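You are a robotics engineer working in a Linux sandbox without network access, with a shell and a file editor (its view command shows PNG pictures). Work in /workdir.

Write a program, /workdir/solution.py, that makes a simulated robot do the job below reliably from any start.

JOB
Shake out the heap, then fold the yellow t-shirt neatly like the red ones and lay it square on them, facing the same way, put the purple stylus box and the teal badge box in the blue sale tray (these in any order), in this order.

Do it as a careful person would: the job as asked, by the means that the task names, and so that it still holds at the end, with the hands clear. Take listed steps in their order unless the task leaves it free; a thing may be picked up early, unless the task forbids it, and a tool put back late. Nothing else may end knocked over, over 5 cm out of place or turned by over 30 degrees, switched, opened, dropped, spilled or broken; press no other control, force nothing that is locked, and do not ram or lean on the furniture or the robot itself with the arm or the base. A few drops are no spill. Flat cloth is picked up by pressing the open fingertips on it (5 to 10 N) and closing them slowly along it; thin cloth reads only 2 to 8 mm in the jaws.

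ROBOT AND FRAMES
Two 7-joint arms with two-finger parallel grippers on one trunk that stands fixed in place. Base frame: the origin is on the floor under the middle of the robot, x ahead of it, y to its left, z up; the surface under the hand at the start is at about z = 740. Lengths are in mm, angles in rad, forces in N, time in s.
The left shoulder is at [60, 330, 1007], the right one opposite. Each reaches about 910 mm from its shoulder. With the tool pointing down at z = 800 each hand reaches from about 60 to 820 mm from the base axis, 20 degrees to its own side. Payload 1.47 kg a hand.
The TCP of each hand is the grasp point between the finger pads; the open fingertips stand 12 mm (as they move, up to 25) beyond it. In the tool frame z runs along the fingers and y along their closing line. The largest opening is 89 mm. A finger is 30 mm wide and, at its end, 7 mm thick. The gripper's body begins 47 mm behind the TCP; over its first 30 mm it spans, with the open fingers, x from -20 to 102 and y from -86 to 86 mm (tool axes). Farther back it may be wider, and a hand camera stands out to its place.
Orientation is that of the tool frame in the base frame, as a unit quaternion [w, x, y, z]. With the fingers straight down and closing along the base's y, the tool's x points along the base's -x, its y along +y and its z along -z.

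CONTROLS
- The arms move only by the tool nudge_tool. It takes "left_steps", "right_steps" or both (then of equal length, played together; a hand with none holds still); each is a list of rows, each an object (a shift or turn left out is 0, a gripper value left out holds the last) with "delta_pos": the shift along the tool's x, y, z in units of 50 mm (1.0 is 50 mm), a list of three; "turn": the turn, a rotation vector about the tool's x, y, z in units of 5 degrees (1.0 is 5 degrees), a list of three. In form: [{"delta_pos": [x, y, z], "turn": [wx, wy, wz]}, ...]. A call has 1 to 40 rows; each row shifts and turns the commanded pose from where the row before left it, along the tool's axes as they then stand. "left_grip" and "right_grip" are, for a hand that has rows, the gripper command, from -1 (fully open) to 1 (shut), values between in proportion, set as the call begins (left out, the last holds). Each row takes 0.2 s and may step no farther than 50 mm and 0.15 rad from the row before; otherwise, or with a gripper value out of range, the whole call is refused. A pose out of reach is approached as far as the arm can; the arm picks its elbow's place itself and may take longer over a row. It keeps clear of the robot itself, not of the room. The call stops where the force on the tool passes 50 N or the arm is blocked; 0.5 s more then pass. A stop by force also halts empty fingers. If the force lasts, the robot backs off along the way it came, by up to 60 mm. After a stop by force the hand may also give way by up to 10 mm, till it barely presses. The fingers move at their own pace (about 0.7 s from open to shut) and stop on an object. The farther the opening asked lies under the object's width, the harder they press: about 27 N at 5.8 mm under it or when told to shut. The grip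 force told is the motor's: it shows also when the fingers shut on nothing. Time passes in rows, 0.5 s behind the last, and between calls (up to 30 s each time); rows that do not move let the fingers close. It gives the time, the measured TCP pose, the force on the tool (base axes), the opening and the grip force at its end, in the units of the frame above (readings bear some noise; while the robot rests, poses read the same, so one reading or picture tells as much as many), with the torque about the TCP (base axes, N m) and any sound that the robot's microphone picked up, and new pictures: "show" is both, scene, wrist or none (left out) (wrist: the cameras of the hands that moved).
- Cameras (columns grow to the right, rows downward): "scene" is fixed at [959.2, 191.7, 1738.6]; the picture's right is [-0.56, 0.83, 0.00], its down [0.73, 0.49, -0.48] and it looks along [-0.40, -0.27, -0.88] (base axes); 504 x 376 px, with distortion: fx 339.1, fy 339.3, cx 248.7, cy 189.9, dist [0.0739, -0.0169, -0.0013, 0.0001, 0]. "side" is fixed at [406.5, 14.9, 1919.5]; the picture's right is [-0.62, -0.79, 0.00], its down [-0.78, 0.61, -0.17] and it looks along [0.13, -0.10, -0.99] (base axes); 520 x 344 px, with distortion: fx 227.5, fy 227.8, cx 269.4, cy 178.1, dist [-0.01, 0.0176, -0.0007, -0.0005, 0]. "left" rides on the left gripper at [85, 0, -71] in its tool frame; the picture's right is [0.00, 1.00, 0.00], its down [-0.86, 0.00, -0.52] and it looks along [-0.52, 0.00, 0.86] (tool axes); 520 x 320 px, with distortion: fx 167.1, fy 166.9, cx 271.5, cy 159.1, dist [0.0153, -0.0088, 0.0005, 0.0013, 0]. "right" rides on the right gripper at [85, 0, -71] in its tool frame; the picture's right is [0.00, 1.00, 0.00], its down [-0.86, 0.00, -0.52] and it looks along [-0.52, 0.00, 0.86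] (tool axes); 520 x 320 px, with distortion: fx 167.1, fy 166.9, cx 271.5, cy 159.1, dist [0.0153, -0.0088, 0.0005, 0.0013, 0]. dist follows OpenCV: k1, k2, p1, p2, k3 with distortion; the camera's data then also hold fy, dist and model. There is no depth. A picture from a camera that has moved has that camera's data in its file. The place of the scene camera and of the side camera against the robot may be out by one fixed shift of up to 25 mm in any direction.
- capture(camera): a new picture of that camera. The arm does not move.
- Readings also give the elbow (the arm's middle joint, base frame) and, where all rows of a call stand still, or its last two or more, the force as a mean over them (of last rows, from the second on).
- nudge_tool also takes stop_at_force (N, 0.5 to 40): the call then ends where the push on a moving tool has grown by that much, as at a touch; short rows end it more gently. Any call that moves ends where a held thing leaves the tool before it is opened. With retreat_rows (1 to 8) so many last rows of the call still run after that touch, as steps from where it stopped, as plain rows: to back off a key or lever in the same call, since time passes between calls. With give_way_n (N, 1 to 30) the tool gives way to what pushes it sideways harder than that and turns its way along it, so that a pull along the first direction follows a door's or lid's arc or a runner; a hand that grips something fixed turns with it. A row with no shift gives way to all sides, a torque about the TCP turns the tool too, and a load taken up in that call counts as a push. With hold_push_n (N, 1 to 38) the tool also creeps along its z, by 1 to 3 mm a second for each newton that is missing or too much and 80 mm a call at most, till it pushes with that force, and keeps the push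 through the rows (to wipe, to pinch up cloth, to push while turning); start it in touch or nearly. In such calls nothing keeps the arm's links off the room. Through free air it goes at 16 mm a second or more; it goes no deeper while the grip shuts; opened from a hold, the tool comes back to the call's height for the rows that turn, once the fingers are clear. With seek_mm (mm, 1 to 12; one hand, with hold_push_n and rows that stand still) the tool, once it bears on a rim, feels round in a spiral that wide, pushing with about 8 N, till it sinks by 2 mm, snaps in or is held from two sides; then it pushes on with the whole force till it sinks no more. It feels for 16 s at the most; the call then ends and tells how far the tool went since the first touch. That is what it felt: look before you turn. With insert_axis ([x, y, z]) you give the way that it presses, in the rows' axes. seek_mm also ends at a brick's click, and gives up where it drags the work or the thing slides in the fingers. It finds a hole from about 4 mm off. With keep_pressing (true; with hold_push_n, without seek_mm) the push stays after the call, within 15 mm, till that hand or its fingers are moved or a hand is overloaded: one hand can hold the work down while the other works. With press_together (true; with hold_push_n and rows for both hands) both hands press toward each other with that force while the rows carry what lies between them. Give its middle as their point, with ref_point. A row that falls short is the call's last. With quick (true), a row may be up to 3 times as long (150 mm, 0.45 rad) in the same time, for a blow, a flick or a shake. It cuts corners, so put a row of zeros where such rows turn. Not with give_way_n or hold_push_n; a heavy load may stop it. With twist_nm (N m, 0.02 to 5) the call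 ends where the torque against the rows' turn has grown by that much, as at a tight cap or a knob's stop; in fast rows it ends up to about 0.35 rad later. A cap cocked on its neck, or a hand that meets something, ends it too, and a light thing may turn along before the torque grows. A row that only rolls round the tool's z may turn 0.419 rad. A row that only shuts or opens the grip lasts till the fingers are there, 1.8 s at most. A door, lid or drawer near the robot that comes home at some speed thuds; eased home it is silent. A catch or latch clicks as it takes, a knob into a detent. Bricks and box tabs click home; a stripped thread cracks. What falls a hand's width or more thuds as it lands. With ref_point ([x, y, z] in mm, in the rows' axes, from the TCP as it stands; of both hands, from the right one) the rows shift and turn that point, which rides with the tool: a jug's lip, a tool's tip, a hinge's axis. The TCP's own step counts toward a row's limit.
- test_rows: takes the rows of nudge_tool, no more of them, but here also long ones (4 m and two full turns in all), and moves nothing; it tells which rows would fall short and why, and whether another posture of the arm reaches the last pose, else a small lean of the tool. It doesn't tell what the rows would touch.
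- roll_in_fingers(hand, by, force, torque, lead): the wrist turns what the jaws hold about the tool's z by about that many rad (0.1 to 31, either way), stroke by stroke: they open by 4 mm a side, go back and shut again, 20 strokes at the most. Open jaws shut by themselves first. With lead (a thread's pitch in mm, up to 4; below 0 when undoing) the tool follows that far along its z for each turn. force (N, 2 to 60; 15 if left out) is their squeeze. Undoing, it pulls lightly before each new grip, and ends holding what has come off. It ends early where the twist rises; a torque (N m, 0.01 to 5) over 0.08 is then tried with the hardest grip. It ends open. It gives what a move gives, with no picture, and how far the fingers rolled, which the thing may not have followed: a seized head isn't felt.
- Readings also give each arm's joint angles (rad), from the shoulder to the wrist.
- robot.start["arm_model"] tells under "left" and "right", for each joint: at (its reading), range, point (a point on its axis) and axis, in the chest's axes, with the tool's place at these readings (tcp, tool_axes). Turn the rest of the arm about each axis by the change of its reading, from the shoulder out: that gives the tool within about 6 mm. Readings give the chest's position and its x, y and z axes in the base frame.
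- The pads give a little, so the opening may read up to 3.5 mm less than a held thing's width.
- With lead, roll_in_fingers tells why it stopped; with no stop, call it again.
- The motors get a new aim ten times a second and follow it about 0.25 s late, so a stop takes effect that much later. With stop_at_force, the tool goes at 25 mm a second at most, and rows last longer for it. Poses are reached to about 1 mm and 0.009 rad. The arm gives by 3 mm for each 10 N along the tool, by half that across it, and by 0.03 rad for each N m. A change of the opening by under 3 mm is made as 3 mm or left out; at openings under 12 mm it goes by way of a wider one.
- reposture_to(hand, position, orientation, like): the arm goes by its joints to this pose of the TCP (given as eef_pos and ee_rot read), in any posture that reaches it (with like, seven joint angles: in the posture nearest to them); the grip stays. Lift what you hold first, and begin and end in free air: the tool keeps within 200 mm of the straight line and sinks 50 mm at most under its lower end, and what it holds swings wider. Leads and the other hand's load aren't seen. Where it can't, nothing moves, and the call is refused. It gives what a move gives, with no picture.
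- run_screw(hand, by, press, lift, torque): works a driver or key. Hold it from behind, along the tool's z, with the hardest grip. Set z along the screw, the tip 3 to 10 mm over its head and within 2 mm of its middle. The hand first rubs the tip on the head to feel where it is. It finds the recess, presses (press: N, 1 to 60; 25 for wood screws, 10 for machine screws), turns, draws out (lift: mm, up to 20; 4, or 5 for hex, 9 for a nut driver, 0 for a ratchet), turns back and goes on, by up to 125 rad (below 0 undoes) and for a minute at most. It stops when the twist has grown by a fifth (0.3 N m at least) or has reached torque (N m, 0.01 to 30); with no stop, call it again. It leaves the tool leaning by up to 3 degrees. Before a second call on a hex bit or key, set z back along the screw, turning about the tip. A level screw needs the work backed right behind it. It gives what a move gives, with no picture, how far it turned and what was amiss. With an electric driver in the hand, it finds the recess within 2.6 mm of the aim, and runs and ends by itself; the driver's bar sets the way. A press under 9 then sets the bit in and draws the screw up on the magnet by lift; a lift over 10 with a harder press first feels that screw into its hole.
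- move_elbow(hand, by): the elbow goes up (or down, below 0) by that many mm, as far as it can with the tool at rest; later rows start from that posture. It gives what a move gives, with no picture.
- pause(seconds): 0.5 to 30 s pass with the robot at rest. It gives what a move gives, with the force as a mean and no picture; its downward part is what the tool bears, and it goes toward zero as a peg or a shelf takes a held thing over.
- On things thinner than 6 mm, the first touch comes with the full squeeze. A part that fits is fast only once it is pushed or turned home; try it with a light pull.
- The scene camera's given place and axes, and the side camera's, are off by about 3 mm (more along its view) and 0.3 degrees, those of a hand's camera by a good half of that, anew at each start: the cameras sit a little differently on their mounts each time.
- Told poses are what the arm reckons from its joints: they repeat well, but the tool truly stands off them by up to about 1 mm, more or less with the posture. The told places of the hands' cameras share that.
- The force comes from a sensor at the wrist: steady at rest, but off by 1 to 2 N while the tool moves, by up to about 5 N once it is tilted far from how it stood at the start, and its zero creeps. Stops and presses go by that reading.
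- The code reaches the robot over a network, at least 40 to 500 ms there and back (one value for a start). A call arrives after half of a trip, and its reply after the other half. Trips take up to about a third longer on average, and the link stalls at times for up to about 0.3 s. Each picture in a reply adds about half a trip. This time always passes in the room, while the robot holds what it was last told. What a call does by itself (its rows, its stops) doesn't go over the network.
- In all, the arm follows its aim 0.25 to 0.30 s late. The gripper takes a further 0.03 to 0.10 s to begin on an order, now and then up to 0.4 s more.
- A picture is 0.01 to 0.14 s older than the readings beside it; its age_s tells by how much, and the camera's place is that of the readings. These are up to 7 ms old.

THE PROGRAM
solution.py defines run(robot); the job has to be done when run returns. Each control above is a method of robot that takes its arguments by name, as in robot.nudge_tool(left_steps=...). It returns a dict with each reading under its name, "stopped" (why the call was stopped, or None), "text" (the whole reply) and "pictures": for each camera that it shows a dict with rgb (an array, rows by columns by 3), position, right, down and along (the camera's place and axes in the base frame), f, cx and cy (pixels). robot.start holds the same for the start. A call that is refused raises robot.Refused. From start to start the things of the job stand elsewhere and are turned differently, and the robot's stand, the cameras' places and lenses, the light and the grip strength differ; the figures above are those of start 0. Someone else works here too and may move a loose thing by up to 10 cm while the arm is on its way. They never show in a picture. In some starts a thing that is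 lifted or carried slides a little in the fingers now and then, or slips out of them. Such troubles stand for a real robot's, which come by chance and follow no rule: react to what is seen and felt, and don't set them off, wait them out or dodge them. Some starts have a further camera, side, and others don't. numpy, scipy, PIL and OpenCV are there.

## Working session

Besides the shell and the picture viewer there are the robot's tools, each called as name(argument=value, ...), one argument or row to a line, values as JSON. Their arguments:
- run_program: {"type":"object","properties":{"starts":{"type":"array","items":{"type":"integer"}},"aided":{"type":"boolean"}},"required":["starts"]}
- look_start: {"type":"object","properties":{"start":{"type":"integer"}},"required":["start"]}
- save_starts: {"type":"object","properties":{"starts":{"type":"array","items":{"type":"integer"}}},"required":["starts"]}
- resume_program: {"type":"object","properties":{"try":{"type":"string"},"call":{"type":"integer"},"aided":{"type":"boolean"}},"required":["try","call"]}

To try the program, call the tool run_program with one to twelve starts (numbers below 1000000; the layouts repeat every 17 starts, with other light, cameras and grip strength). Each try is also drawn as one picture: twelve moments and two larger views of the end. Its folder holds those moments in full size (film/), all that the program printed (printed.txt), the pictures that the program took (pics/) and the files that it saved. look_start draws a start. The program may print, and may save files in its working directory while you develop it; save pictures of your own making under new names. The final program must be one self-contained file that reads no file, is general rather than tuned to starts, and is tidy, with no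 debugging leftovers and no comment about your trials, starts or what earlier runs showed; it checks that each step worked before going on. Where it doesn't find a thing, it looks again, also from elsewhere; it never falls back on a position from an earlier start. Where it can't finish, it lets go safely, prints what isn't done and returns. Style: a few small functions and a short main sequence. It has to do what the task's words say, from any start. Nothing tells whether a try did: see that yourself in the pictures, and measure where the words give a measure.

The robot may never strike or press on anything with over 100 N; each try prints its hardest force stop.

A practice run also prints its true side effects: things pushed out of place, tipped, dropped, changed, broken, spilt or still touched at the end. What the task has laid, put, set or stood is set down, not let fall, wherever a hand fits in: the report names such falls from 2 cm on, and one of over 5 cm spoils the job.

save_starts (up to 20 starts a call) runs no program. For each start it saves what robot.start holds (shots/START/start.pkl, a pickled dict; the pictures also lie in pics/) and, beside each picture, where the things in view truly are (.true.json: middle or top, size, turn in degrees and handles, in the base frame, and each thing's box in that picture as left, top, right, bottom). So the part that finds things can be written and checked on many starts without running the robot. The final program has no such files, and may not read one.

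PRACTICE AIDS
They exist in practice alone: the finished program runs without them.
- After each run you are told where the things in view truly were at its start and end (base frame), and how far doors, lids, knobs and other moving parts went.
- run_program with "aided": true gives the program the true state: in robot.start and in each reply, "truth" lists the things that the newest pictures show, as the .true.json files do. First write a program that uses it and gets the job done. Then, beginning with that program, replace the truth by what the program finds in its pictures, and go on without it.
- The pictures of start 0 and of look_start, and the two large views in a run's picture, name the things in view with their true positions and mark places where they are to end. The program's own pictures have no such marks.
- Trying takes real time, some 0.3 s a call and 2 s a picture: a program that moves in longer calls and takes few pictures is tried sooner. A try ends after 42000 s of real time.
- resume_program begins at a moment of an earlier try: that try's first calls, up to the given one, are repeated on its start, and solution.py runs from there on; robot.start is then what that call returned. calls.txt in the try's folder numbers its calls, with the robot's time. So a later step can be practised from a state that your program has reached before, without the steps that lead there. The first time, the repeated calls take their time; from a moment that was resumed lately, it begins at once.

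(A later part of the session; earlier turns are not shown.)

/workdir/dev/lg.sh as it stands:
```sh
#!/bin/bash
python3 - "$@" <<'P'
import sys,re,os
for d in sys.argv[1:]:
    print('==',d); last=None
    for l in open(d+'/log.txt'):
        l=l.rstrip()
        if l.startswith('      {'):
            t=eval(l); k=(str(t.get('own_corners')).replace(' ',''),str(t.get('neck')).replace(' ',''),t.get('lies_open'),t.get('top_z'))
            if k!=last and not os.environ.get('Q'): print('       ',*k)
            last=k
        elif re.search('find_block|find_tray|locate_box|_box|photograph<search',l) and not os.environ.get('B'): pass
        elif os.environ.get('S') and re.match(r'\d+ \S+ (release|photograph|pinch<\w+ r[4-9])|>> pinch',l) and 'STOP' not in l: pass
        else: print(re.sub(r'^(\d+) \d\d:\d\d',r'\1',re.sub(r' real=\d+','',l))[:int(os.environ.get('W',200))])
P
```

```bash
cd /workdir; ls runs; S=1 W=220 dev/lg.sh runs/013*; tail -5 runs/013*/log.txt | cut -c1-400; ls runs/013*/pics | grep png | tr '\n' ' '
```

```text
002_start1
003_start2
003_start5
003_start7
004_start1
004_start3
005_start1
006_start1
007_start1
008_start0
008_start11
008_start16
008_start5
009_start1
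010_start10
010_start4
011_start10
012_start19
013_start19
== runs/013_start19
1 unwind r0 t=79.6 L[450,330,1050] F[0,0,0] w88.9 R[519,-104,1150] F[0,0,1] w88.9
        [[804,194,742],[798,-147,743],[449,-157,747],[444,203,741]] [338,13,742] 0.94 766
2 unwind r0 t=81.8 L[450,330,1050] F[0,0,0] w88.9 R[450,-330,1051] F[0,0,0] w88.9
<< find_pile block [ 454. -368.] 4.2 212x194
<< find_shirt sight [570.  19.] area 167 hidden 0 ink 0
<< find_hem shirt [799.  22.] 179.7 score 0.60 flat True print False cuffs [212. 314.] [220. 344.]
<< fit_shirt shirt [799.  18.] 179.7 score 0.64 flat True print False cuffs [216. 314.] [216. 344.]
<< fit_shirt shirt [799.  18.] 179.7 score 0.64 flat True print False cuffs [216. 314.] [216. 344.]
<< shake_out shirt [799.  18.] 179.7 score 0.64 flat True print False cuffs [216. 314.] [216. 344.]
>> fold_side  shirt [799.  18.] 179.7 score 0.64 flat True print False cuffs [216. 314.] [216. 344.] right 104
        [[804,194,742],[800,-146,747],[450,-157,744],[444,203,741]] [338,13,742] 0.94 766
8 pinch<fold_over r2 t=93.9 L[456,-180,782] F[0,0,0] w6.5 R[777,-148,778] F[-1,1,0] w2.7
        [[811,172,742],[799,-149,768],[442,-165,751],[457,198,741]] [341,7,742] 0.91 778
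9 carry<fold_over r5 t=95.7 L[456,-56,783] F[0,0,1] w6.1 R[775,-47,776] F[0,0,1] w2.7
        [[811,172,742],[798,-48,768],[442,-42,753],[457,198,741]] [339,11,742] 0.73 778
10 sweep_off<fold_over r7 t=98.5 L[456,27,872] F[0,0,0] w36.5 R[773,-7,865] F[0,0,0] w35.7
        [[813,170,742],[805,-35,757],[439,-1,759],[457,198,741]] [338,11,742] 0.73 784
<< fit_shirt shirt [804.  -3.] 177.8 score 0.39 flat False print False cuffs [219. 313.] [100. 284.]
>> fold_side  shirt [804.  -3.] 177.8 score 0.39 flat False print False cuffs [219. 313.] [100. 284.] left 112
        [[815,169,742],[805,-35,757],[439,-1,759],[459,196,741]] [339,11,742] 0.73 783
13 pinch<fold_over r2 t=107.2 L[790,163,780] F[0,0,0] w3.0 R[481,213,780] F[0,0,0] w4.9
        [[816,164,752],[807,-13,757],[442,7,760],[457,191,741]] [343,18,742] 0.71 784
14 carry<fold_over r5 t=109.0 L[786,85,776] F[0,0,0] w3.0 R[476,99,781] F[0,0,1] w4.9
        [[813,85,749],[806,-12,757],[442,6,760],[456,91,747]] [341,16,742] 0.55 784
15 sweep_off<fold_over r7 t=111.2 L[783,44,866] F[0,0,0] w36.1 R[473,16,870] F[0,0,0] w36.1
        [[809,61,764],[806,-12,757],[442,-1,763],[452,59,760]] [340,14,742] 0.54 779
        [[809,61,764],[806,-12,757],[442,-1,763],[452,59,760]] [340,14,742] 0.54 780
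squared folding its sides block [575.  23.] -0.4 460x205 out 10
>> fold_in_half  block [575.  23.] -0.4 460x205
17 pinch<fold_over r11 t=116.2 L[800,96,771] F[0,0,2] w49.8 R[799,-51,772] F[0,0,4] w50.2
        [[807,61,760],[806,-12,756],[442,-1,763],[452,59,760]] [340,14,742] 0.54 780
18 pinch<fold_over r2 t=122.8 L[800,96,782] F[0,-1,0] w4.2 R[799,-52,782] F[0,1,0] w6.5
        [[817,66,766],[816,-28,763],[451,0,763],[461,62,760]] [349,16,742] 0.53 779
19 carry<fold_over r16 t=128.4 L[354,97,787] F[0,-1,1] w4.2 R[353,-51,785] F[0,1,2] w6.5
        [[369,68,774],[373,-28,766],[434,-1,762],[441,61,761]] [337,18,742] 0.26 779
20 sweep_off<fold_over r5 t=131.4 L[313,98,877] F[0,0,0] w36.1 R[312,-50,875] F[0,0,0] w35.7
        [[291,73,742],[284,-20,741],[435,0,762],[442,62,760]] [337,19,742] 0.31 776
TROUBLE Trouble('an arm was held up: it fell short')
>> lay_down
25 lay_down<lay_down r3 t=139.0 R[433,-81,1064] F[0,0,0] w60.0
26 lay_down<lay_down r3 t=140.6 L[519,156,1148] F[0,0,0] w60.0
<< lay_down True
EXIT back end
      {'centre': [437,19,752],'corners': [[294,104,747],[285,-73,744],[536,-91,746],[543,120,757]],'top_z': 776,'own_corners': [[291,73,742],[284,-20,741],[435,0,762],[442,62,760]],'lies_open': 0.31,'neck': [337,19,742]}
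26 20:23 lay_down<lay_down r3 t=140.6 real=5 L[519,156,1148] F[0,0,0] w60.0
      {'centre': [437,19,752],'corners': [[294,104,747],[285,-73,744],[536,-91,746],[543,120,757]],'top_z': 776,'own_corners': [[291,73,742],[284,-20,741],[435,0,762],[442,62,760]],'lies_open': 0.31,'neck': [337,19,742]}
<< lay_down True
EXIT back end
037_left.png 037_right.png 041_right.png 042_left.png 044_left.png 045_left.png 045_right.png 052_left.png 052_right.png 059_left.png 059_right.png 066_left.png 066_right.png 069_left.png 069_right.png 
```

```bash
cd /workdir && ls && wc -l src/*.py && cat src/a_head.py src/b_arms.py
```

```text
dev
pics
runs
shots
sim
solution.py
src
src_v1
src_v2
src_v3
start0
view
   56 src/a_head.py
  130 src/b_arms.py
  138 src/c_see.py
  104 src/c_shape.py
  116 src/c_things.py
   87 src/d_grip.py
  170 src/d_open.py
   90 src/e_fold.py
   79 src/f_boxes.py
   17 src/g_main.py
  987 total
"""Shakes out a t-shirt, folds it, lays it on the pile of red ones and puts two boxes in the sale tray.

Lengths are in mm and angles in degrees, in the base frame. A hand's pose is (x, y, z, heading, tilt):
the place of its shut fingertips, the direction in which its camera stands out (the jaws close across
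it), and how far the fingers swing toward that direction.
"""
import contextlib
import itertools

import cv2
import numpy as np
from scipy import ndimage, optimize
from scipy.spatial.transform import Rotation

HANDS = ("left", "right")
SIDE = {"left": 1, "right": -1}
SHOULDER = {hand: np.array([60.0, 330.0 * SIDE[hand], 1007.0]) for hand in HANDS}
TABLE = 740.0
JAWS = 89.0
FINGERTIP = 25.0
PILE_HEIGHT = 41.0
TRAY_RIM = 37.0
MOST_MOVES = 16
FOLDED_WIDTH, FOLDED_LENGTH = 208.0, 230.0


class Trouble(Exception):
    """A step that could not be done."""


# ---------------------------------------------------------------- plane geometry

def unit(v):
    return v / np.linalg.norm(v, axis=-1, keepdims=True)


def bearing(v):
    return np.degrees(np.arctan2(v[1], v[0]))


def toward(angle):
    return np.array([np.cos(np.radians(angle)), np.sin(np.radians(angle))])


def wrap(angle, period=360.0):
    return (angle + period / 2) % period - period / 2


def across(v):
    return np.array([-v[1], v[0]])


def distance(a, b):
    return np.linalg.norm(np.subtract(a, b), axis=-1)


# ---------------------------------------------------------------- arms

def pose(point, height, heading, tilt=0.0):
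    return np.array([point[0], point[1], TABLE + height, heading, tilt])


def raised(at, rise):
    return at + [0, 0, rise, 0, 0]


def outward(hand, point):
    """The heading at which the wrist is in the middle of its range."""
    return bearing(point[:2] - SHOULDER[hand][:2])


def overreach(hand, tips, fingers):
    """How far the wrist would be beyond its easy reach."""
    wrist = tips - 272 * fingers - SHOULDER[hand]
    along = (wrist * fingers).sum(-1)
    aside = np.sqrt(np.maximum((wrist ** 2).sum(-1) - along ** 2, 0))
    return np.hypot(along, aside - 76) - 618


def frames(hand, poses):
    """TCP places and rotations of poses; the tool leans outward as far as its reach needs."""
    tips = poses[:, :3]
    upright = Rotation.from_euler("ZXY", np.c_[poses[:, 3], np.full(len(poses), 180), poses[:, 4]], degrees=True)
    axis = unit(np.cross(tips - SHOULDER[hand], [0, 0, 1]))
    fingers = upright.apply([0, 0, 1])
    lean = np.zeros(len(poses))
    for _ in range(40):
        leaning = Rotation.from_rotvec(axis * lean[:, None]).apply(fingers)
        excess = np.maximum(overreach(hand, tips, leaning), 0)
        if excess.max() < 0.5:
            break
        lean = np.minimum(lean + excess / 400, 1.4)
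    rotations = Rotation.from_rotvec(axis * lean[:, None]) * upright
    return tips - FINGERTIP * rotations.apply([0, 0, 1]), rotations


class Arms:
    """Moves the hands through poses and keeps the last readings."""

    def __init__(self, robot):
        self.robot, self.reply = robot, robot.start
        self.pose, self.aim = {}, {}
        for hand in HANDS:
            self.unwind(hand)

    def unwind(self, hand):
        """Brings an arm, by its joints, to a posture with every joint near the middle of its range."""
        self.pose[hand] = pose([450, SHOULDER[hand][1]], 285, 0)
        self.reply = self.robot.reposture_to(hand=hand, position=[450, SHOULDER[hand][1], TABLE + 285 + FINGERTIP],
                                             orientation=[0, 1, 0, 0], like=[0, -0.3, 0, 2.11, 0, 1.33, 0])
        self.aim[hand] = self.measured(hand)

    def measured(self, hand):
        return np.array(self.reply[hand + "_eef_pos"], float), Rotation.from_quat(np.roll(self.reply[hand + "_ee_rot"], -1))

    def tip(self, hand):
        place, rotation = self.measured(hand)
        return place + rotation.apply([0, 0, FINGERTIP])

    def width(self, hand):
        return self.reply[hand + "_width"]

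    def force(self, hand):
        return np.array(self.reply[hand + "_wrist_force"])

    def shifted(self, hand, dx=0.0, dy=0.0, dz=0.0):
        return self.pose[hand] + [dx, dy, dz, 0, 0]

    def timed(self, paths, speeds):
        """Cuts paths of equally many poses into rows of 0.2 s that are played together."""
        paths = {hand: np.atleast_2d(path) for hand, path in paths.items()}
        share = np.linspace(0, 1, 17)
        rows = {hand: [] for hand in paths}
        for k, speed in enumerate(np.broadcast_to(speeds, max(map(len, paths.values())))):
            ends = {hand: (path[k - 1] if k else self.pose[hand], path[k]) for hand, path in paths.items()}
            cost = np.full(len(share) - 1, 1e-6)
            for hand, (a, b) in ends.items():
                places, rotations = frames(hand, a + share[:, None] * (b - a))
                turns = (rotations[:-1].inv() * rotations[1:]).magnitude()
                cost = np.max([cost, distance(places[1:], places[:-1]) / (0.2 * speed), turns / min(0.36, speed / 800 + 0.08)], 0)
            spent = np.r_[0, np.cumsum(cost)]
            marks = np.interp(np.linspace(0, spent[-1], int(spent[-1] + 0.97) + 1 + (spent[-1] < 0.03))[1:], spent, share)
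            for hand, (a, b) in ends.items():
                rows[hand].extend(a + marks[:, None] * (b - a))
        return {hand: np.array(poses) for hand, poses in rows.items()}

    def steps(self, rows):
        """Poses as the robot's rows: shifts and turns in the tool's own axes."""
        call = {}
        for hand, poses in rows.items():
            places, rotations = frames(hand, poses)
            before = Rotation.concatenate([self.aim[hand][1], rotations])[:-1].inv()
            shifts = before.apply(np.diff(np.vstack([self.aim[hand][0], places]), axis=0)) / 50
            turns = (before * rotations).as_rotvec(degrees=True) / 5
            call[hand + "_steps"] = [{"delta_pos": s.round(6).tolist(), "turn": t.round(6).tolist()} for s, t in zip(shifts, turns)]
        return call

    def play(self, rows, opening, options):
        """One call of the robot. Tells whether the hands got to their last poses."""
        call = self.steps(rows)
        quick = any(np.linalg.norm(row["delta_pos"]) > 0.998 or np.linalg.norm(row["turn"]) > 1.71 for steps in call.values() for row in steps)
        if opening is not None:
            call.update({hand + "_grip": 1 - 2 * opening / JAWS for hand in rows})
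        self.reply = self.robot.nudge_tool(quick=quick, **call, **options)
        arrived = True
        for hand, poses in rows.items():
            places, rotations = frames(hand, poses[-1:])
            if not self.reply["stopped"] and distance(places[0], self.measured(hand)[0]) < 15:
                self.pose[hand], self.aim[hand] = poses[-1], (places[0], rotations[0])
            else:
                passed = np.vstack([self.pose[hand], poses])
                nearest = passed[distance(passed[:, :3], self.tip(hand)).argmin()]
                self.pose[hand], self.aim[hand] = np.r_[self.tip(hand), nearest[3:]], self.measured(hand)
                arrived = False
        return arrived

    def attempt(self, paths, speed=500, opening=None, **options):
        """Takes each hand through its poses, at one speed (mm/s) or one for each leg. Tells whether it got there."""
        rows = self.timed(paths, speed)
        return all(self.play({hand: poses[first:first + 40] for hand, poses in rows.items()}, opening, options)
                   for first in range(0, max(map(len, rows.values())), 40))

    def move(self, paths, speed=500, opening=None, **options):
        if not self.attempt(paths, speed, opening, **options):
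            raise Trouble("an arm was held up: " + (self.reply["stopped"] or "it fell short"))
```

```bash
cd /workdir && cat src/c_see.py src/c_shape.py
```

```text
# ---------------------------------------------------------------- pictures

def project(picture, points):
    """The pixels at which a camera sees points; those behind it or far aside land outside the picture."""
    rays = points - np.asarray(picture["position"])
    depth = np.maximum(rays @ np.asarray(picture["along"]), 1e-3)
    x, y = rays @ np.asarray(picture["right"]) / depth, rays @ np.asarray(picture["down"]) / depth
    k1, k2, p1, p2, k3 = picture.get("dist", [0] * 5)
    r2 = np.minimum(x * x + y * y, 4)
    gain = 1 + r2 * (k1 + r2 * (k2 + r2 * k3))
    u = picture["f"] * (x * gain + 2 * p1 * x * y + p2 * (r2 + 2 * x * x)) + picture["cx"]
    v = picture.get("fy", picture["f"]) * (y * gain + p1 * (r2 + 2 * y * y) + 2 * p2 * x * y) + picture["cy"]
    return np.where((r2 < 4)[..., None], np.stack([u, v], -1), -99).astype(np.float32)


def hand_mask(picture, opening):
    """The pixels of a hand camera that its own gripper covers."""
    mask = np.zeros(picture["rgb"].shape[:2], np.uint8)
    camera = dict(picture, position=[85, 0, -71], right=[0, 1, 0], down=[-0.856, 0, -0.517], along=[-0.517, 0, 0.856])
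    inner, end = opening / 2 - 3, FINGERTIP + 3 - 13 * (opening / JAWS) ** 2.6
    for side in (-1, 1):
        for section in ([(inner, end), (inner + 14, end), (inner, -22), (inner + 27, -22)],
                        [(inner, -18), (inner + 30, -18), (10, -47), (inner + 45, -47)]):
            corners = np.array([[x, side * y, z] for x in (-18, 18) for y, z in section])
            cv2.fillConvexPoly(mask, cv2.convexHull(project(camera, corners).astype(np.int32)), 1)
    mask[int(picture["cy"] + 0.68 * picture["f"]):] = 1
    return mask


class Plan:
    """A square patch of a level plane as a picture: rows run along x and columns along y."""

    def __init__(self, middle, size, height, step=2.0):
        self.origin, self.step = np.asarray(middle, float)[:2] - size / 2, step
        ticks = np.arange(0, size, step)
        self.x, self.y = np.meshgrid(self.origin[0] + ticks, self.origin[1] + ticks, indexing="ij")
        self.points = np.dstack([self.x, self.y, np.full_like(self.x, TABLE + height)])

    def view(self, picture):
        """The picture as seen from straight above, and which of it the camera saw."""
        pixels = project(picture, self.points)
        return (cv2.remap(picture["rgb"], pixels, None, cv2.INTER_LINEAR, borderMode=cv2.BORDER_REPLICATE),
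                ndimage.binary_erosion(cv2.remap(1 - picture["covered"], pixels, None, cv2.INTER_NEAREST)))

    def cells(self, points):
        return (np.asarray(points) - self.origin) / self.step

    def sample(self, image, points):
        return ndimage.map_coordinates(image, np.moveaxis(self.cells(points), -1, 0), order=1, mode="nearest")

    def outline(self, mask):
        contours = cv2.findContours(mask.astype(np.uint8), cv2.RETR_EXTERNAL, cv2.CHAIN_APPROX_NONE)[0]
        return max(contours, key=cv2.contourArea)[:, 0, ::-1] * self.step + self.origin


def developed(picture, opening):
    """A hand camera's picture in which the grey table top has 1 in each colour, with the pixels that the gripper covers."""
    rgb, covered = picture["rgb"].astype(np.float32) + 1, hand_mask(picture, opening)
    r, g, b = np.moveaxis(rgb, -1, 0)
    grey = (r > 70) & (np.abs(b / r - 0.9) < 0.15) & (np.abs(g / r - 0.95) < 0.1) & (covered == 0)
    return dict(picture, rgb=rgb / (np.median(rgb[grey], 0) if grey.any() else 150), covered=covered)


def photograph(arms, poses):
    """Lifts the hands, takes them to poses, open, and gives the pictures of their cameras. Arms in each other's way go one by one."""
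    lifted = {hand: raised(arms.pose[hand], max(0, min(at[2], TABLE + 200) - arms.pose[hand][2])) for hand, at in poses.items()}
    if not arms.attempt({hand: [lifted[hand], at, at] for hand, at in poses.items()}, 600, JAWS, show="wrist"):
        for hand in sorted(poses, key=lambda hand: arms.pose[hand][0]):
            arms.attempt({hand: poses[hand]}, 250)
        arms.move(poses, 250, JAWS, show="wrist")
    return [developed(arms.reply["pictures"][hand], arms.width(hand)) for hand in poses]


def look_down(arms, hand, point, height):
    """The picture of a hand's camera that looks straight down from over a point, or from as near the robot as it gets."""
    return photograph(arms, {hand: pose([max(point[0], 280) - 23, point[1]], height - 126, 0, 31)})[0]


def largest(mask, reach=1):
    """The biggest patch of a mask, taking as one what lies within reach cells."""
    labels = ndimage.label(ndimage.binary_dilation(mask, iterations=reach))[0]
    return mask & (labels == np.bincount(labels[mask], minlength=1).argmax())


class Sight:
    """The yellow shirt as it lies: its mask, print and outline, and how far each point of the table is outside it."""

    def __init__(self, pictures, middle, size, height):
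        self.plan = plan = Plan(middle, size, height)
        self.views = [plan.view(picture) for picture in pictures]
        seen = np.array([seen for _, seen in self.views])
        r, g, b = np.moveaxis([rgb for rgb, _ in self.views], -1, 0)

        def agreed(masks):
            return np.where(seen, masks, True).all(0) & seen.any(0)

        core = largest(ndimage.binary_opening(agreed((b < 0.4 * r) & (g > 0.62 * r)), iterations=2), 4)
        if core.sum() * plan.step ** 2 < 5000:
            raise Trouble("the yellow shirt is not in sight")
        hull = cv2.fillConvexPoly(np.zeros(core.shape, np.uint8), cv2.convexHull(np.argwhere(core)[:, ::-1]), 1) > 0
        tinted = agreed(b < 0.78 * r) & hull
        self.ink = ndimage.binary_opening(tinted & agreed((b > 0.45 * r) & (r < 1) | (g < 0.6 * r)), iterations=3)
        cloth = agreed((b < 0.52 * r) & (g > 0.56 * r)) & ndimage.binary_dilation(core, iterations=3)
        self.mask = ndimage.binary_fill_holes(ndimage.binary_closing(cloth | tinted & ndimage.binary_dilation(self.ink, iterations=6), iterations=2))
        self.outline = plan.outline(self.mask)
        self.area = self.mask.sum() * plan.step ** 2
        self.hidden = plan.step * (ndimage.binary_dilation(self.mask, iterations=2) & ~seen.any(0)).sum() / 2
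        self.middle = plan.points[self.mask][:, :2].mean(0)
        self.outside = plan.step * (ndimage.distance_transform_edt(~self.mask) - ndimage.distance_transform_edt(self.mask) + np.where(self.mask, 0.5, -0.5))

    def gap(self, points):
        return self.plan.sample(self.outside, points)

    def bluntness(self, radius):
        """For each point of the outline, how much of a disc around it is cloth."""
        disc = cv2.getStructuringElement(cv2.MORPH_ELLIPSE, (2 * round(radius / self.plan.step) + 1,) * 2).astype(np.float32)
        return self.plan.sample(cv2.filter2D(self.mask.astype(np.float32), -1, disc / disc.sum()), self.outline)

    def corners(self):
        share = self.bluntness(36)
        return self.outline[(share < 0.39) & (share == ndimage.minimum_filter1d(share, 25, mode="wrap"))]

    def tip(self, scores):
        """The point of the outline with the best score in mm; a sharp one has the advantage, as it is likelier a true corner."""
        return self.outline[(scores - 130 * self.bluntness(22)).argmax()]

    def nearest(self, point):
        return self.tip(-distance(self.outline, point))

    def farthest(self, point):
        return self.tip(distance(self.outline, point))

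    def inward(self, point, radius):
        """The direction from a point of the outline into the cloth."""
        near = self.mask & (distance(self.plan.points[..., :2], point) < radius)
        return unit(self.plan.points[near][:, :2].mean(0) - point)



# ---------------------------------------------------------------- the shirt's shape

# The cut of one half of the shirt, as (across, up from the hem).
HEM, ARMPIT, CUFF_LOW, CUFF_TOP, NECK, NAPE = np.array([(174, 0), (172, 287), (226, 264), (272, 362), (52, 467), (0, 453)], float)
CUT = np.array([HEM, ARMPIT, CUFF_LOW, CUFF_TOP, NECK, NAPE] + [p * [-1, 1] for p in (NECK, CUFF_TOP, CUFF_LOW, ARMPIT, HEM)])
PRINT = np.array([0.0, 317.0])


def border(polygon, step=8.0):
    """Evenly spaced points along a polygon, and the outward direction at each."""
    points, normals = [], []
    for a, b in zip(polygon, np.roll(polygon, -1, 0)):
        count = max(1, round(distance(a, b) / step))
        points.extend(a + (np.arange(count)[:, None] + 0.5) / count * (b - a))
        normals.extend([-across(unit(b - a))] * count)
    return np.array(points), np.array(normals)


EDGE, NORMALS = border(CUT)


class Frame:
    """A place of the cut on the table: where the middle of its hem is, and the bearing from there to its collar."""

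    def __init__(self, sight, origin, angle):
        self.sight, self.origin, self.angle = sight, origin, angle

    @property
    def axes(self):
        return np.array([toward(self.angle + 90), toward(self.angle)])

    def at(self, points):
        return self.origin + np.asarray(points) @ self.axes

    def local(self, points):
        return (np.asarray(points) - self.origin) @ self.axes.T

    def extreme(self, direction, around, radius):
        """Of the outline near a point of the cut, the point that lies farthest in a direction; all in the cut's frame."""
        outline = self.local(self.sight.outline)
        gaps = distance(outline, around)
        near = outline[gaps < max(radius, gaps.min() + 5)]
        return near[(near @ direction).argmax()]

    def flank(self, side, low, high):
        """How far from the middle line the outline runs on one side, between two levels of the cut."""
        u, v = (self.local(self.sight.outline) * [side, 1]).T
        return np.median(u[(u > 0) & (v > low) & (v < high)])

    def matches(self, points, normals):
        """For points of an edge, how well the outline follows it there, from 0 to 1."""
        inner, on, outer = (self.sight.gap(self.at(points + offset * normals)) for offset in (-6, 0, 6))
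        return np.exp(-(on / 11) ** 2) * np.clip((outer - inner) / 12, 0, 1) ** 2

    def ink(self):
        return self.local(self.sight.plan.points[self.sight.ink][:, :2])

    def shows_print(self):
        return (distance(self.ink(), PRINT) < 85).sum() > 400

    def face_up(self):
        """Whether the print shows in its place, and not merely on a part that is folded over."""
        return self.shows_print() and self.sight.gap(self.at([PRINT + [0, 60]]))[0] < 0

    def cuff(self, side):
        """The outermost point of a sleeve, as (out from the middle line, up from the hem)."""
        return self.extreme([side, 0], [230 * side, 330], 110) * [side, 1]


def find_hem(sight):
    """The frame of the straightest edge that has the hem's length, a square corner at each end and the body behind it, if there is one."""
    best, found = 0.55, None
    for a, b in itertools.permutations(sight.corners(), 2):
        half = distance(a, b) / 2
        if -32 < half - HEM[0] < 10:
            frame, edge = Frame(sight, (a + b) / 2, bearing(b - a) + 90), np.linspace([-0.85 * half, 0], [0.85 * half, 0], 30)
            beside, within = (np.array([[(side * u, v) for v in range(20, 140, 15)] for side in (-1, 1)]) for u in (half + 28, half - 55))
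            bulge = np.clip(-np.median(sight.gap(frame.at(edge))), -6, 16)
            score = (frame.matches(edge - [0, bulge], np.array([0, -1])).mean() * (sight.gap(frame.at(within)) < 0).mean(1).min()
                     * (sight.gap(frame.at(beside)) > 0).mean())
            u, v = frame.ink().T
            if score > best and ((v < 180) | (np.abs(u) > 130) & (v < 260)).sum() < 300:
                best, found = score, frame
    return found


def fit_shirt(guess, part=slice(None)):
    """Shifts a frame till the cut, or a part of its edge, follows the outline best."""
    def placed(change):
        return Frame(guess.sight, guess.origin + change[:2], guess.angle + change[2])

    best = optimize.minimize(lambda change: -placed(change).matches(EDGE[part], NORMALS[part]).mean(), np.zeros(3), method="Nelder-Mead",
                             options=dict(initial_simplex=np.vstack([np.zeros(3), np.diag([8, 8, 2])]), xatol=0.2, fatol=0.001))
    return placed(best.x)


def lies_flat(shirt):
    """Whether the outline follows the cut along both sides of the body and round the collar, and the sleeves are out."""
    matches = shirt.matches(EDGE, NORMALS)
    u, v = EDGE.T
    parts = (u > 160) & (v < 250), (u < -160) & (v < 250), (np.abs(u) < 110) & (v > 400)
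    return all(matches[part].mean() > 0.45 for part in parts) and min(shirt.cuff(-1)[0], shirt.cuff(1)[0]) > 198
```

```bash
cd /workdir && cat src/c_things.py src/d_grip.py
```

```text
# ---------------------------------------------------------------- pile, tray and boxes

def red(r, g, b):
    return (g < 0.52 * r) & (b < 0.5 * r) & (b > 0.62 * g)


def blue(r, g, b):
    return (r < 0.72 * b) & (g < 0.82 * b) & (r < g)


def purple(r, g, b):
    return (g < 0.8 * b) & (g < 0.9 * r) & (r < 1.08 * b) & (b > 0.3)


def teal(r, g, b):
    return (r < 0.8 * g) & (np.abs(b - g) < 0.13 * g) & (g > 0.35)


BOXES = {"purple stylus box": (purple, 60, 40, 24), "teal badge box": (teal, 70, 40, 28)}


class Block:
    """The rectangle along which most of an outline runs; its axis is the side that points most nearly ahead."""

    def __init__(self, outline):
        self.middle, _, angle = cv2.minAreaRect(outline.astype(np.float32))
        self.angle = wrap(angle, 90)
        for _ in range(3):
            points = self.local(outline)
            reach = np.abs(points).max(0)
            edges, slopes = [], []
            for k, sign in ((0, -1), (0, 1), (1, -1), (1, 1)):
                side = points[(sign * points[:, k] > 0) & (np.abs(points[:, 1 - k]) < 0.7 * reach[1 - k])]
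                halves = [np.median(half, 0) for half in np.array_split(side[side[:, 1 - k].argsort()], 2)]
                edges.append(np.median(side[:, k]))
                slopes.append((2 * k - 1) * (halves[1] - halves[0])[k] / (halves[1] - halves[0])[1 - k])
            self.middle = self.at(np.mean(edges[:2]), np.mean(edges[2:]))
            self.angle += np.degrees(np.mean(slopes[2:]))
        self.length, self.width = edges[1] - edges[0], edges[3] - edges[2]

    def at(self, ahead, left):
        return self.middle + ahead * toward(self.angle) + left * toward(self.angle + 90)

    def local(self, points):
        return (np.asarray(points) - self.middle) @ np.array([toward(self.angle), toward(self.angle + 90)]).T

    def beyond(self, points):
        """How far points lie outside it."""
        return (np.abs(self.local(points)) - [self.length / 2, self.width / 2]).max(-1)


def find_block(arms, hand, colour, height, sizes, guesses, name):
    """Looks down on one point after another for a block of a colour; one that is partly hidden gets a second look from over it."""
    for point in [*guesses, *half_of_table(hand)]:
        for _ in range(2):
            picture = look_down(arms, hand, point, 440)
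            plan = Plan(picture["position"], 1000, height)
            rgb, seen = plan.view(picture)
            mask = largest(ndimage.binary_opening(colour(*np.moveaxis(rgb, -1, 0)) & seen, iterations=2))
            if mask.sum() * plan.step ** 2 < sizes[0] ** 2 / 3:
                break
            block = Block(plan.outline(mask))
            if seen[ndimage.binary_dilation(mask, iterations=2)].all() and sizes[0] < min(block.length, block.width) <= max(block.length, block.width) < sizes[1]:
                return block
            point = block.middle - [90, 0]
    raise Trouble(f"the {name} is not in sight")


def find_box(picture, name):
    """The middle of a box's lid and the bearing of its long side. The lid has a band of colour beside a white label."""
    colour, length, width, height = BOXES[name]
    plan = Plan(picture["position"], 1000, height + 7)
    rgb, seen = plan.view(picture)
    patch = largest(ndimage.binary_opening(colour(*np.moveaxis(rgb, -1, 0)) & seen), 4)
    if patch.sum() * plan.step ** 2 < 120:
        return None
    plan = Plan(plan.points[patch].mean(0), 170, height + 7, 1.0)
    rgb, seen = plan.view(picture)
    tinted = colour(*np.moveaxis(rgb, -1, 0)).astype(np.float32)
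    bright = np.log(np.maximum(rgb[..., 2], 0.3))
    stencil = Plan([0, 0], 101, 0, 1.0)
    best = (0.0,)
    for angle in range(0, 360, 3):
        along, aside = (stencil.points[..., :2] @ toward(angle + turn) for turn in (0, 90))
        out = np.maximum(np.abs(along) - length / 2, np.abs(aside) - width / 2)
        band, label, rim, ring = (np.float32(part / part.sum()) for part in (
            (out < 0) & (aside > 0.08 * width), (out < 0) & (aside < 0.08 * width), (out < 0) & (out > -5), (out > 0) & (out < 6)))
        scores = cv2.matchTemplate(tinted, band - label, cv2.TM_CCORR) + cv2.matchTemplate(bright, (rim + label) / 2 - ring, cv2.TM_CCORR)
        best = max(best, (scores.max(), *np.unravel_index(scores.argmax(), scores.shape), angle))
    if best[0] < 0.4:
        return None
    middle = plan.origin + np.array(best[1:3]) + 50.5
    return (middle, best[3]) if seen[distance(plan.points[..., :2], middle) < length / 2].all() else None


def search(arms, hand, points, height, finder, name):
    """Looks down on one point after another till the finder sees what it seeks."""
    for point in points:
        found = finder(look_down(arms, hand, point, height))
        if found is not None:
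            return found
    raise Trouble(f"the {name} is not in sight")


def half_of_table(hand):
    return [(x, y * SIDE[hand]) for x, y in ((330, 420), (520, 380), (300, 560), (340, 260), (650, 450), (500, 0))]


def find_pile(arms, guesses=()):
    return find_block(arms, "right", red, PILE_HEIGHT, (170, 290), guesses, "pile of red shirts")


def find_tray(arms, guesses=()):
    return find_block(arms, "left", blue, TRAY_RIM, (120, 200), guesses, "blue tray")


# ---------------------------------------------------------------- handling cloth

def heading_for(hand, point, heading, turn=0.0):
    """The heading, or its opposite, that leaves the wrist most room for a turn to come."""
    best = outward(hand, point) - turn / 2
    return best + wrap(heading - best, 180)


def tilted(point, height, heading, tilt):
    """The pose whose fingertips, tilted about the jaws' line, meet a point with their lower corners."""
    return pose(point + 8 * np.clip(tilt / 15, -1, 1) * toward(heading), height + 13 * abs(np.sin(np.radians(tilt))), heading, tilt)


def pinch_pose(hand, point, heading, height=0.0):
    """Both fingertips level on the cloth; a far point is reached by tilting, and by swinging the jaws as little as need be."""
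    out = outward(hand, point)
    off = wrap(heading - out, 180)
    swings = [heading - off + np.clip(off, -limit, limit) for limit in range(90, -1, -5)]
    choices = [(swung, tilt * np.sign(np.cos(np.radians(swung - out)))) for swung in swings for tilt in range(0, 27, 2)]
    for swung, tilt in choices + [(out, tilt) for tilt in range(28, 45, 2)]:
        at = tilted(point, height, swung, tilt)
        if overreach(hand, at[:3], np.r_[toward(swung) * np.sin(np.radians(tilt)), -np.cos(np.radians(tilt))]) < 0:
            return at
    raise Trouble("the cloth lies out of reach")


def tip_grip(hand, sight, point, turn=0.0):
    """The pose whose jaws straddle a tip of the outline."""
    inward = sight.inward(point, 24)
    return pinch_pose(hand, point + 14 * inward, heading_for(hand, point, bearing(inward), turn), 0.5)


def pinch(arms, grips, opening=44, above=120):
    """Presses the parted fingertips on the cloth and shuts them."""
    arms.move({hand: [raised(at, above), raised(at, 50), raised(at, 8), at] for hand, at in grips.items()}, [550, 400, 220, 60], opening)
    arms.move({hand: [at, raised(at, 12)] for hand, at in grips.items()}, 100, 0)
    check_cloth(arms, grips)


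def check_cloth(arms, hands):
    if any(arms.width(hand) < 0.8 for hand in hands):
        raise Trouble("the cloth is not in the fingers")


def carry(arms, stations, speed):
    """Takes the hands through stations, each a pose for every hand, and checks that they still hold the cloth."""
    arms.move({hand: [station[hand] for station in stations] for hand in stations[0]}, speed)
    check_cloth(arms, stations[0])


def release(arms, hands, opening=44):
    arms.move({hand: [arms.pose[hand], arms.pose[hand], arms.shifted(hand, dz=90)] for hand in hands}, [100, 100, 350], opening)


def sweep_off(arms, sweeps):
    """Lets go of the cloth while each hand moves on by its sweep, so that what was pinched lies down flat."""
    arms.move({hand: [arms.shifted(hand, *18 * unit(sweep)), arms.shifted(hand, *sweep, 4), arms.shifted(hand, *1.15 * sweep, 90)] for hand, sweep in sweeps.items()},
              [45, 100, 350], 36)


def fold_over(arms, grips, direction, ways, opening=44):
    """Carries pinched cloth over in an arc and lays it down. Each hand's way is (length, height at its end, sweep)."""
    pinch(arms, grips, opening)
    carry(arms, [{hand: grips[hand] + [*share * length * direction, rise + 0.36 * length * abs(np.sin(np.pi * share)) ** 0.8, 0, 0]
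                  for hand, (length, rise, _) in ways.items()} for share in np.linspace(0.2, 1, 5)], 220)
    sweep_off(arms, {hand: sweep * direction for hand, (_, _, sweep) in ways.items()})


class Line:
    """Two hands that hold the cloth at two points; the line runs from the right one to the left one."""

    def __init__(self, grips):
        self.grips = grips
        left, right = grips["left"][:2], grips["right"][:2]
        self.middle, self.span, self.angle = (left + right) / 2, distance(left, right), 90 + wrap(bearing(left - right) - 90)

    def at(self, x, y, height, angle=90.0):
        return {hand: pose([x, y] + SIDE[hand] * self.span / 2 * toward(angle), height, grip[3] + angle - self.angle) for hand, grip in self.grips.items()}

    def rising(self, x, y, height, angle=90.0):
        """Stations from where it was taken up to a place in the air."""
        start, end = np.r_[self.middle, 130, self.angle], np.array([x, y, height, angle])
        return [self.at(*(start + share * (end - start))) for share in np.linspace(0, 1, 4)]

    def shaking(self, start, end, y, height):
        return [self.at(x, y, height - 130 * (k % 2)) for k, x in enumerate(np.linspace(start, end, 5))]
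```

```bash
cd /workdir && cat src/d_open.py
```

```text
# ---------------------------------------------------------------- shaking out

class Room:
    """The free lane of the table between the pile and the tray: its near end, its middle and the line to fold on."""

    def __init__(self, pile, tray):
        self.pile = pile
        self.near = pile.middle[0] - pile.length / 2 - 32
        self.lane = (pile.middle[1] + tray.middle[1]) / 2 + 10
        self.line = np.clip(0, pile.middle[1] + 395, tray.middle[1] - 295)

    def aside(self, hand):
        """A pose that leaves the lane to the other hand."""
        return pose([400, np.clip(self.lane + 470 * SIDE[hand], -480, 520)], 330, 0)


def look_at_lane(arms, room, height=4):
    pictures = photograph(arms, {hand: pose([room.near + 210, room.line + 130 * SIDE[hand]], 385, 0, 18) for hand in HANDS})
    return Sight(pictures, [room.near + 300, room.lane], 1000, height)


def find_shirt(arms, room):
    """A sight of the whole shirt: from over the lane, or else from over one part of the table after another."""
    def whole(picture):
        with contextlib.suppress(Trouble):
            sight = Sight([picture], picture["position"], 1000, 8)
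            return sight if sight.hidden < 30 else None

    with contextlib.suppress(Trouble):
        sight = look_at_lane(arms, room)
        if sight.hidden < 60 and abs(sight.middle[1] - room.lane) < 260:
            return sight
    arms.move({"left": room.aside("left")})
    points = [(room.near + x, room.lane + y) for x, y in ((330, -380), (420, -380), (420, -560), (440, -150), (440, 100), (150, -300), (150, 0))]
    return search(arms, "right", points, 480, whole, "yellow shirt")


def trail(arms, room, sight):
    """The right hand lifts the shirt by one point, shakes it and trails it across the table. Gives the point's new place."""
    start, end = np.array([[room.near + 370, room.lane - 360], [room.near + 240, room.lane + 220]])
    grip = tip_grip("right", sight, sight.nearest([room.near, room.lane]))
    arms.move({"left": room.aside("left")})
    pinch(arms, {"right": grip}, 30, 170)
    heading = np.clip(grip[3], -45, 110)
    top = pose(start + [0, 40], 640, heading)
    low = raised(top, -140)
    poses = [raised(grip, 200), low, top, low, top, low, top, pose(start, 560, heading), pose(start + 0.85 * (end - start), 70, heading), pose(end, 14, heading)]
    carry(arms, [{"right": at} for at in poses], [400, 600] + [720] * 5 + [200, 420, 220])
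    release(arms, ["right"])
    return end, False


def spread(arms, room, sight, points):
    """Lifts the shirt by two tips, pulls it taut, shakes it and lays it toward the robot. Gives the first tip's new place."""
    tips = dict(zip(HANDS, points if points[0][1] > points[1][1] else points[::-1]))
    turn = wrap(90 - bearing(tips["left"] - tips["right"]))
    grips = {hand: tip_grip(hand, sight, tip, turn) for hand, tip in tips.items()}
    pinch(arms, grips, 40)
    line, x, y = Line(grips), room.near + 350, room.lane
    carry(arms, line.rising(x, y, 500), 550)
    line.span = 620
    arms.attempt(line.at(x, y, 500), 25, stop_at_force=2.5)
    taut = distance(arms.tip("left"), arms.tip("right"))
    line.span = taut - 22
    far = min(x + 180, 780)
    stations = line.shaking(x, far, y, 560) + [line.at(far, y, 480)]
    line.span = min(taut - 32, 490)
    carry(arms, stations + [line.at(x + 85, y, 310), line.at(x - 195, y, 50), line.at(x - 270, y, 8)], [700] * 5 + [130, 300, 330, 220])
    release(arms, HANDS)
    return arms.pose["left" if tips["left"] is points[0] else "right"][:2], True


def next_pair(sight, held, by_both):
    """The tip that hung lowest, and the one that was taken last; with nothing to go by, the two that lie farthest apart."""
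    kept = sight.farthest(sight.middle) if held is None else sight.nearest(1.4 * held - 0.4 * sight.middle)
    return sight.tip(sight.outline[:, 0]) if by_both else sight.farthest(kept), kept


def hem_grips(hem, way, turn):
    """Grips just inside the hem's corners; way is the side of the cut that the left hand takes."""
    grips = {}
    for hand in HANDS:
        side = way * SIDE[hand]
        point = hem.at(hem.extreme([side, -1], HEM * side, 35) + [-19 * side, 6])
        grips[hand] = pinch_pose(hand, point, heading_for(hand, point, hem.angle + 90, turn), 0)
    return grips


def lay_from_hem(arms, room, grips):
    """Shakes the shirt by its hem and lays it away from the robot."""
    pinch(arms, grips)
    line, x, y = Line(grips), room.near, room.line
    stations = line.rising(x + 200, y, 520)
    line.span = min(line.span + 22, 318)
    stations += line.shaking(x + 170, x - 10, y, 590) + [line.at(x - 15, y, 505), line.at(x + 42, y, 420), line.at(x + 424, y, 40)]
    line.span -= 5
    carry(arms, stations + [line.at(x + 455, y, 10), line.at(x + 455, y, 3)], [550] * 4 + [700] * 5 + [110, 200, 280, 150, 50])
    release(arms, HANDS)


def turn_hem(arms, room, grips, angle):
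    """Lays the hem down fore and aft, so that the hands can take its corners the other way round."""
    pinch(arms, grips)
    line, x, way = Line(grips), 510, np.sign(90 - angle)
    line.span = min(line.span, 314)
    y = np.clip(20 * way, room.lane - 120, room.lane + 120)
    carry(arms, line.rising(x, y - 170 * way, 500, angle) + [line.at(x, y - 190 * way, 200, angle), line.at(x, y - 25 * way, 35, angle), line.at(x, y, 3, angle)],
          [500] * 4 + [350, 280, 100])
    release(arms, HANDS)


def work_from_hem(arms, room, hem, face_down):
    """Lays the shirt out face down by its hem; where the hands would have to cross for that, it only turns it and says so."""
    way = -1 if face_down else 1
    turn = wrap(90 - 90 * way - hem.angle)
    if abs(turn) < 115:
        lay_from_hem(arms, room, hem_grips(hem, way, turn))
        return False
    angle = 0 if (turn > 0 if abs(turn) < 160 else room.lane < 0) else 180
    turn_hem(arms, room, hem_grips(hem, -way, wrap(turn + 180) + angle - 90), angle)
    return True


def ready_to_fold(shirt, room):
    placed = abs(wrap(shirt.angle - 180)) < 10 and distance(shirt.at(NECK * [0, 1]), [room.near + 15, room.line]) < 50
    return placed and lies_flat(shirt) and not shirt.shows_print()


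def shake_out(arms, room):
    """Works the shirt open till it lies flat on its face with the collar toward the robot.

    What hangs lowest is a corner, so each spread gives a better pair of points for the next, till the hem shows.
    """
    last, by_hem, spreads, turned = (None, False), 0, 0, False
    for _ in range(MOST_MOVES):
        sight = find_shirt(arms, room)
        hem = find_hem(sight)
        if hem and ready_to_fold(fit_shirt(hem), room):
            return fit_shirt(hem)
        pair = next_pair(sight, *last)
        by_hem = by_hem + 1 if hem else 0
        try:
            if by_hem % 6:
                turned, last, spreads = work_from_hem(arms, room, hem, turned or not hem.face_up()), (None, False), 0
            elif abs(sight.middle[1] - room.lane) > 260 or distance(*pair) < 200 or spreads > 5:
                turned, spreads = False, 0
                last = trail(arms, room, sight)
            else:
                turned, spreads = False, spreads + 1
                last = spread(arms, room, sight, pair)
        except Trouble:
            last = last if lay_down(arms, room) else (None, False)
    raise Trouble("the shirt could not be spread out flat")


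def lay_down(arms, room):
    """Lets go of the cloth; a hand that has lifted it brings it down in the lane first. Tells whether the cloth stayed where it was."""
    lifted = [hand for hand in HANDS if 0.8 < arms.width(hand) < 20 and arms.pose[hand][2] > TABLE + 90]
    for hand in set(HANDS) - set(lifted):
        arms.attempt({hand: [arms.pose[hand]] * 2 + [arms.shifted(hand, dz=max(0, TABLE + 200 - arms.pose[hand][2]))]}, [100, 100, 300], 60)
        if lifted:
            arms.attempt({hand: room.aside(hand)}, 300)
    if lifted:
        spots = {hand: [room.near + 250, room.lane + 120 * SIDE[hand]] for hand in lifted}
        arms.attempt({hand: [pose(np.add(spot, [120, 0]), arms.pose[hand][2] - TABLE, arms.pose[hand][3]), pose(spot, 40, arms.pose[hand][3])]
                      for hand, spot in spots.items()}, 300)
        arms.attempt({hand: [arms.pose[hand]] * 2 + [arms.shifted(hand, dz=150)] for hand in lifted}, [100, 100, 300], 60)
    return not lifted
```

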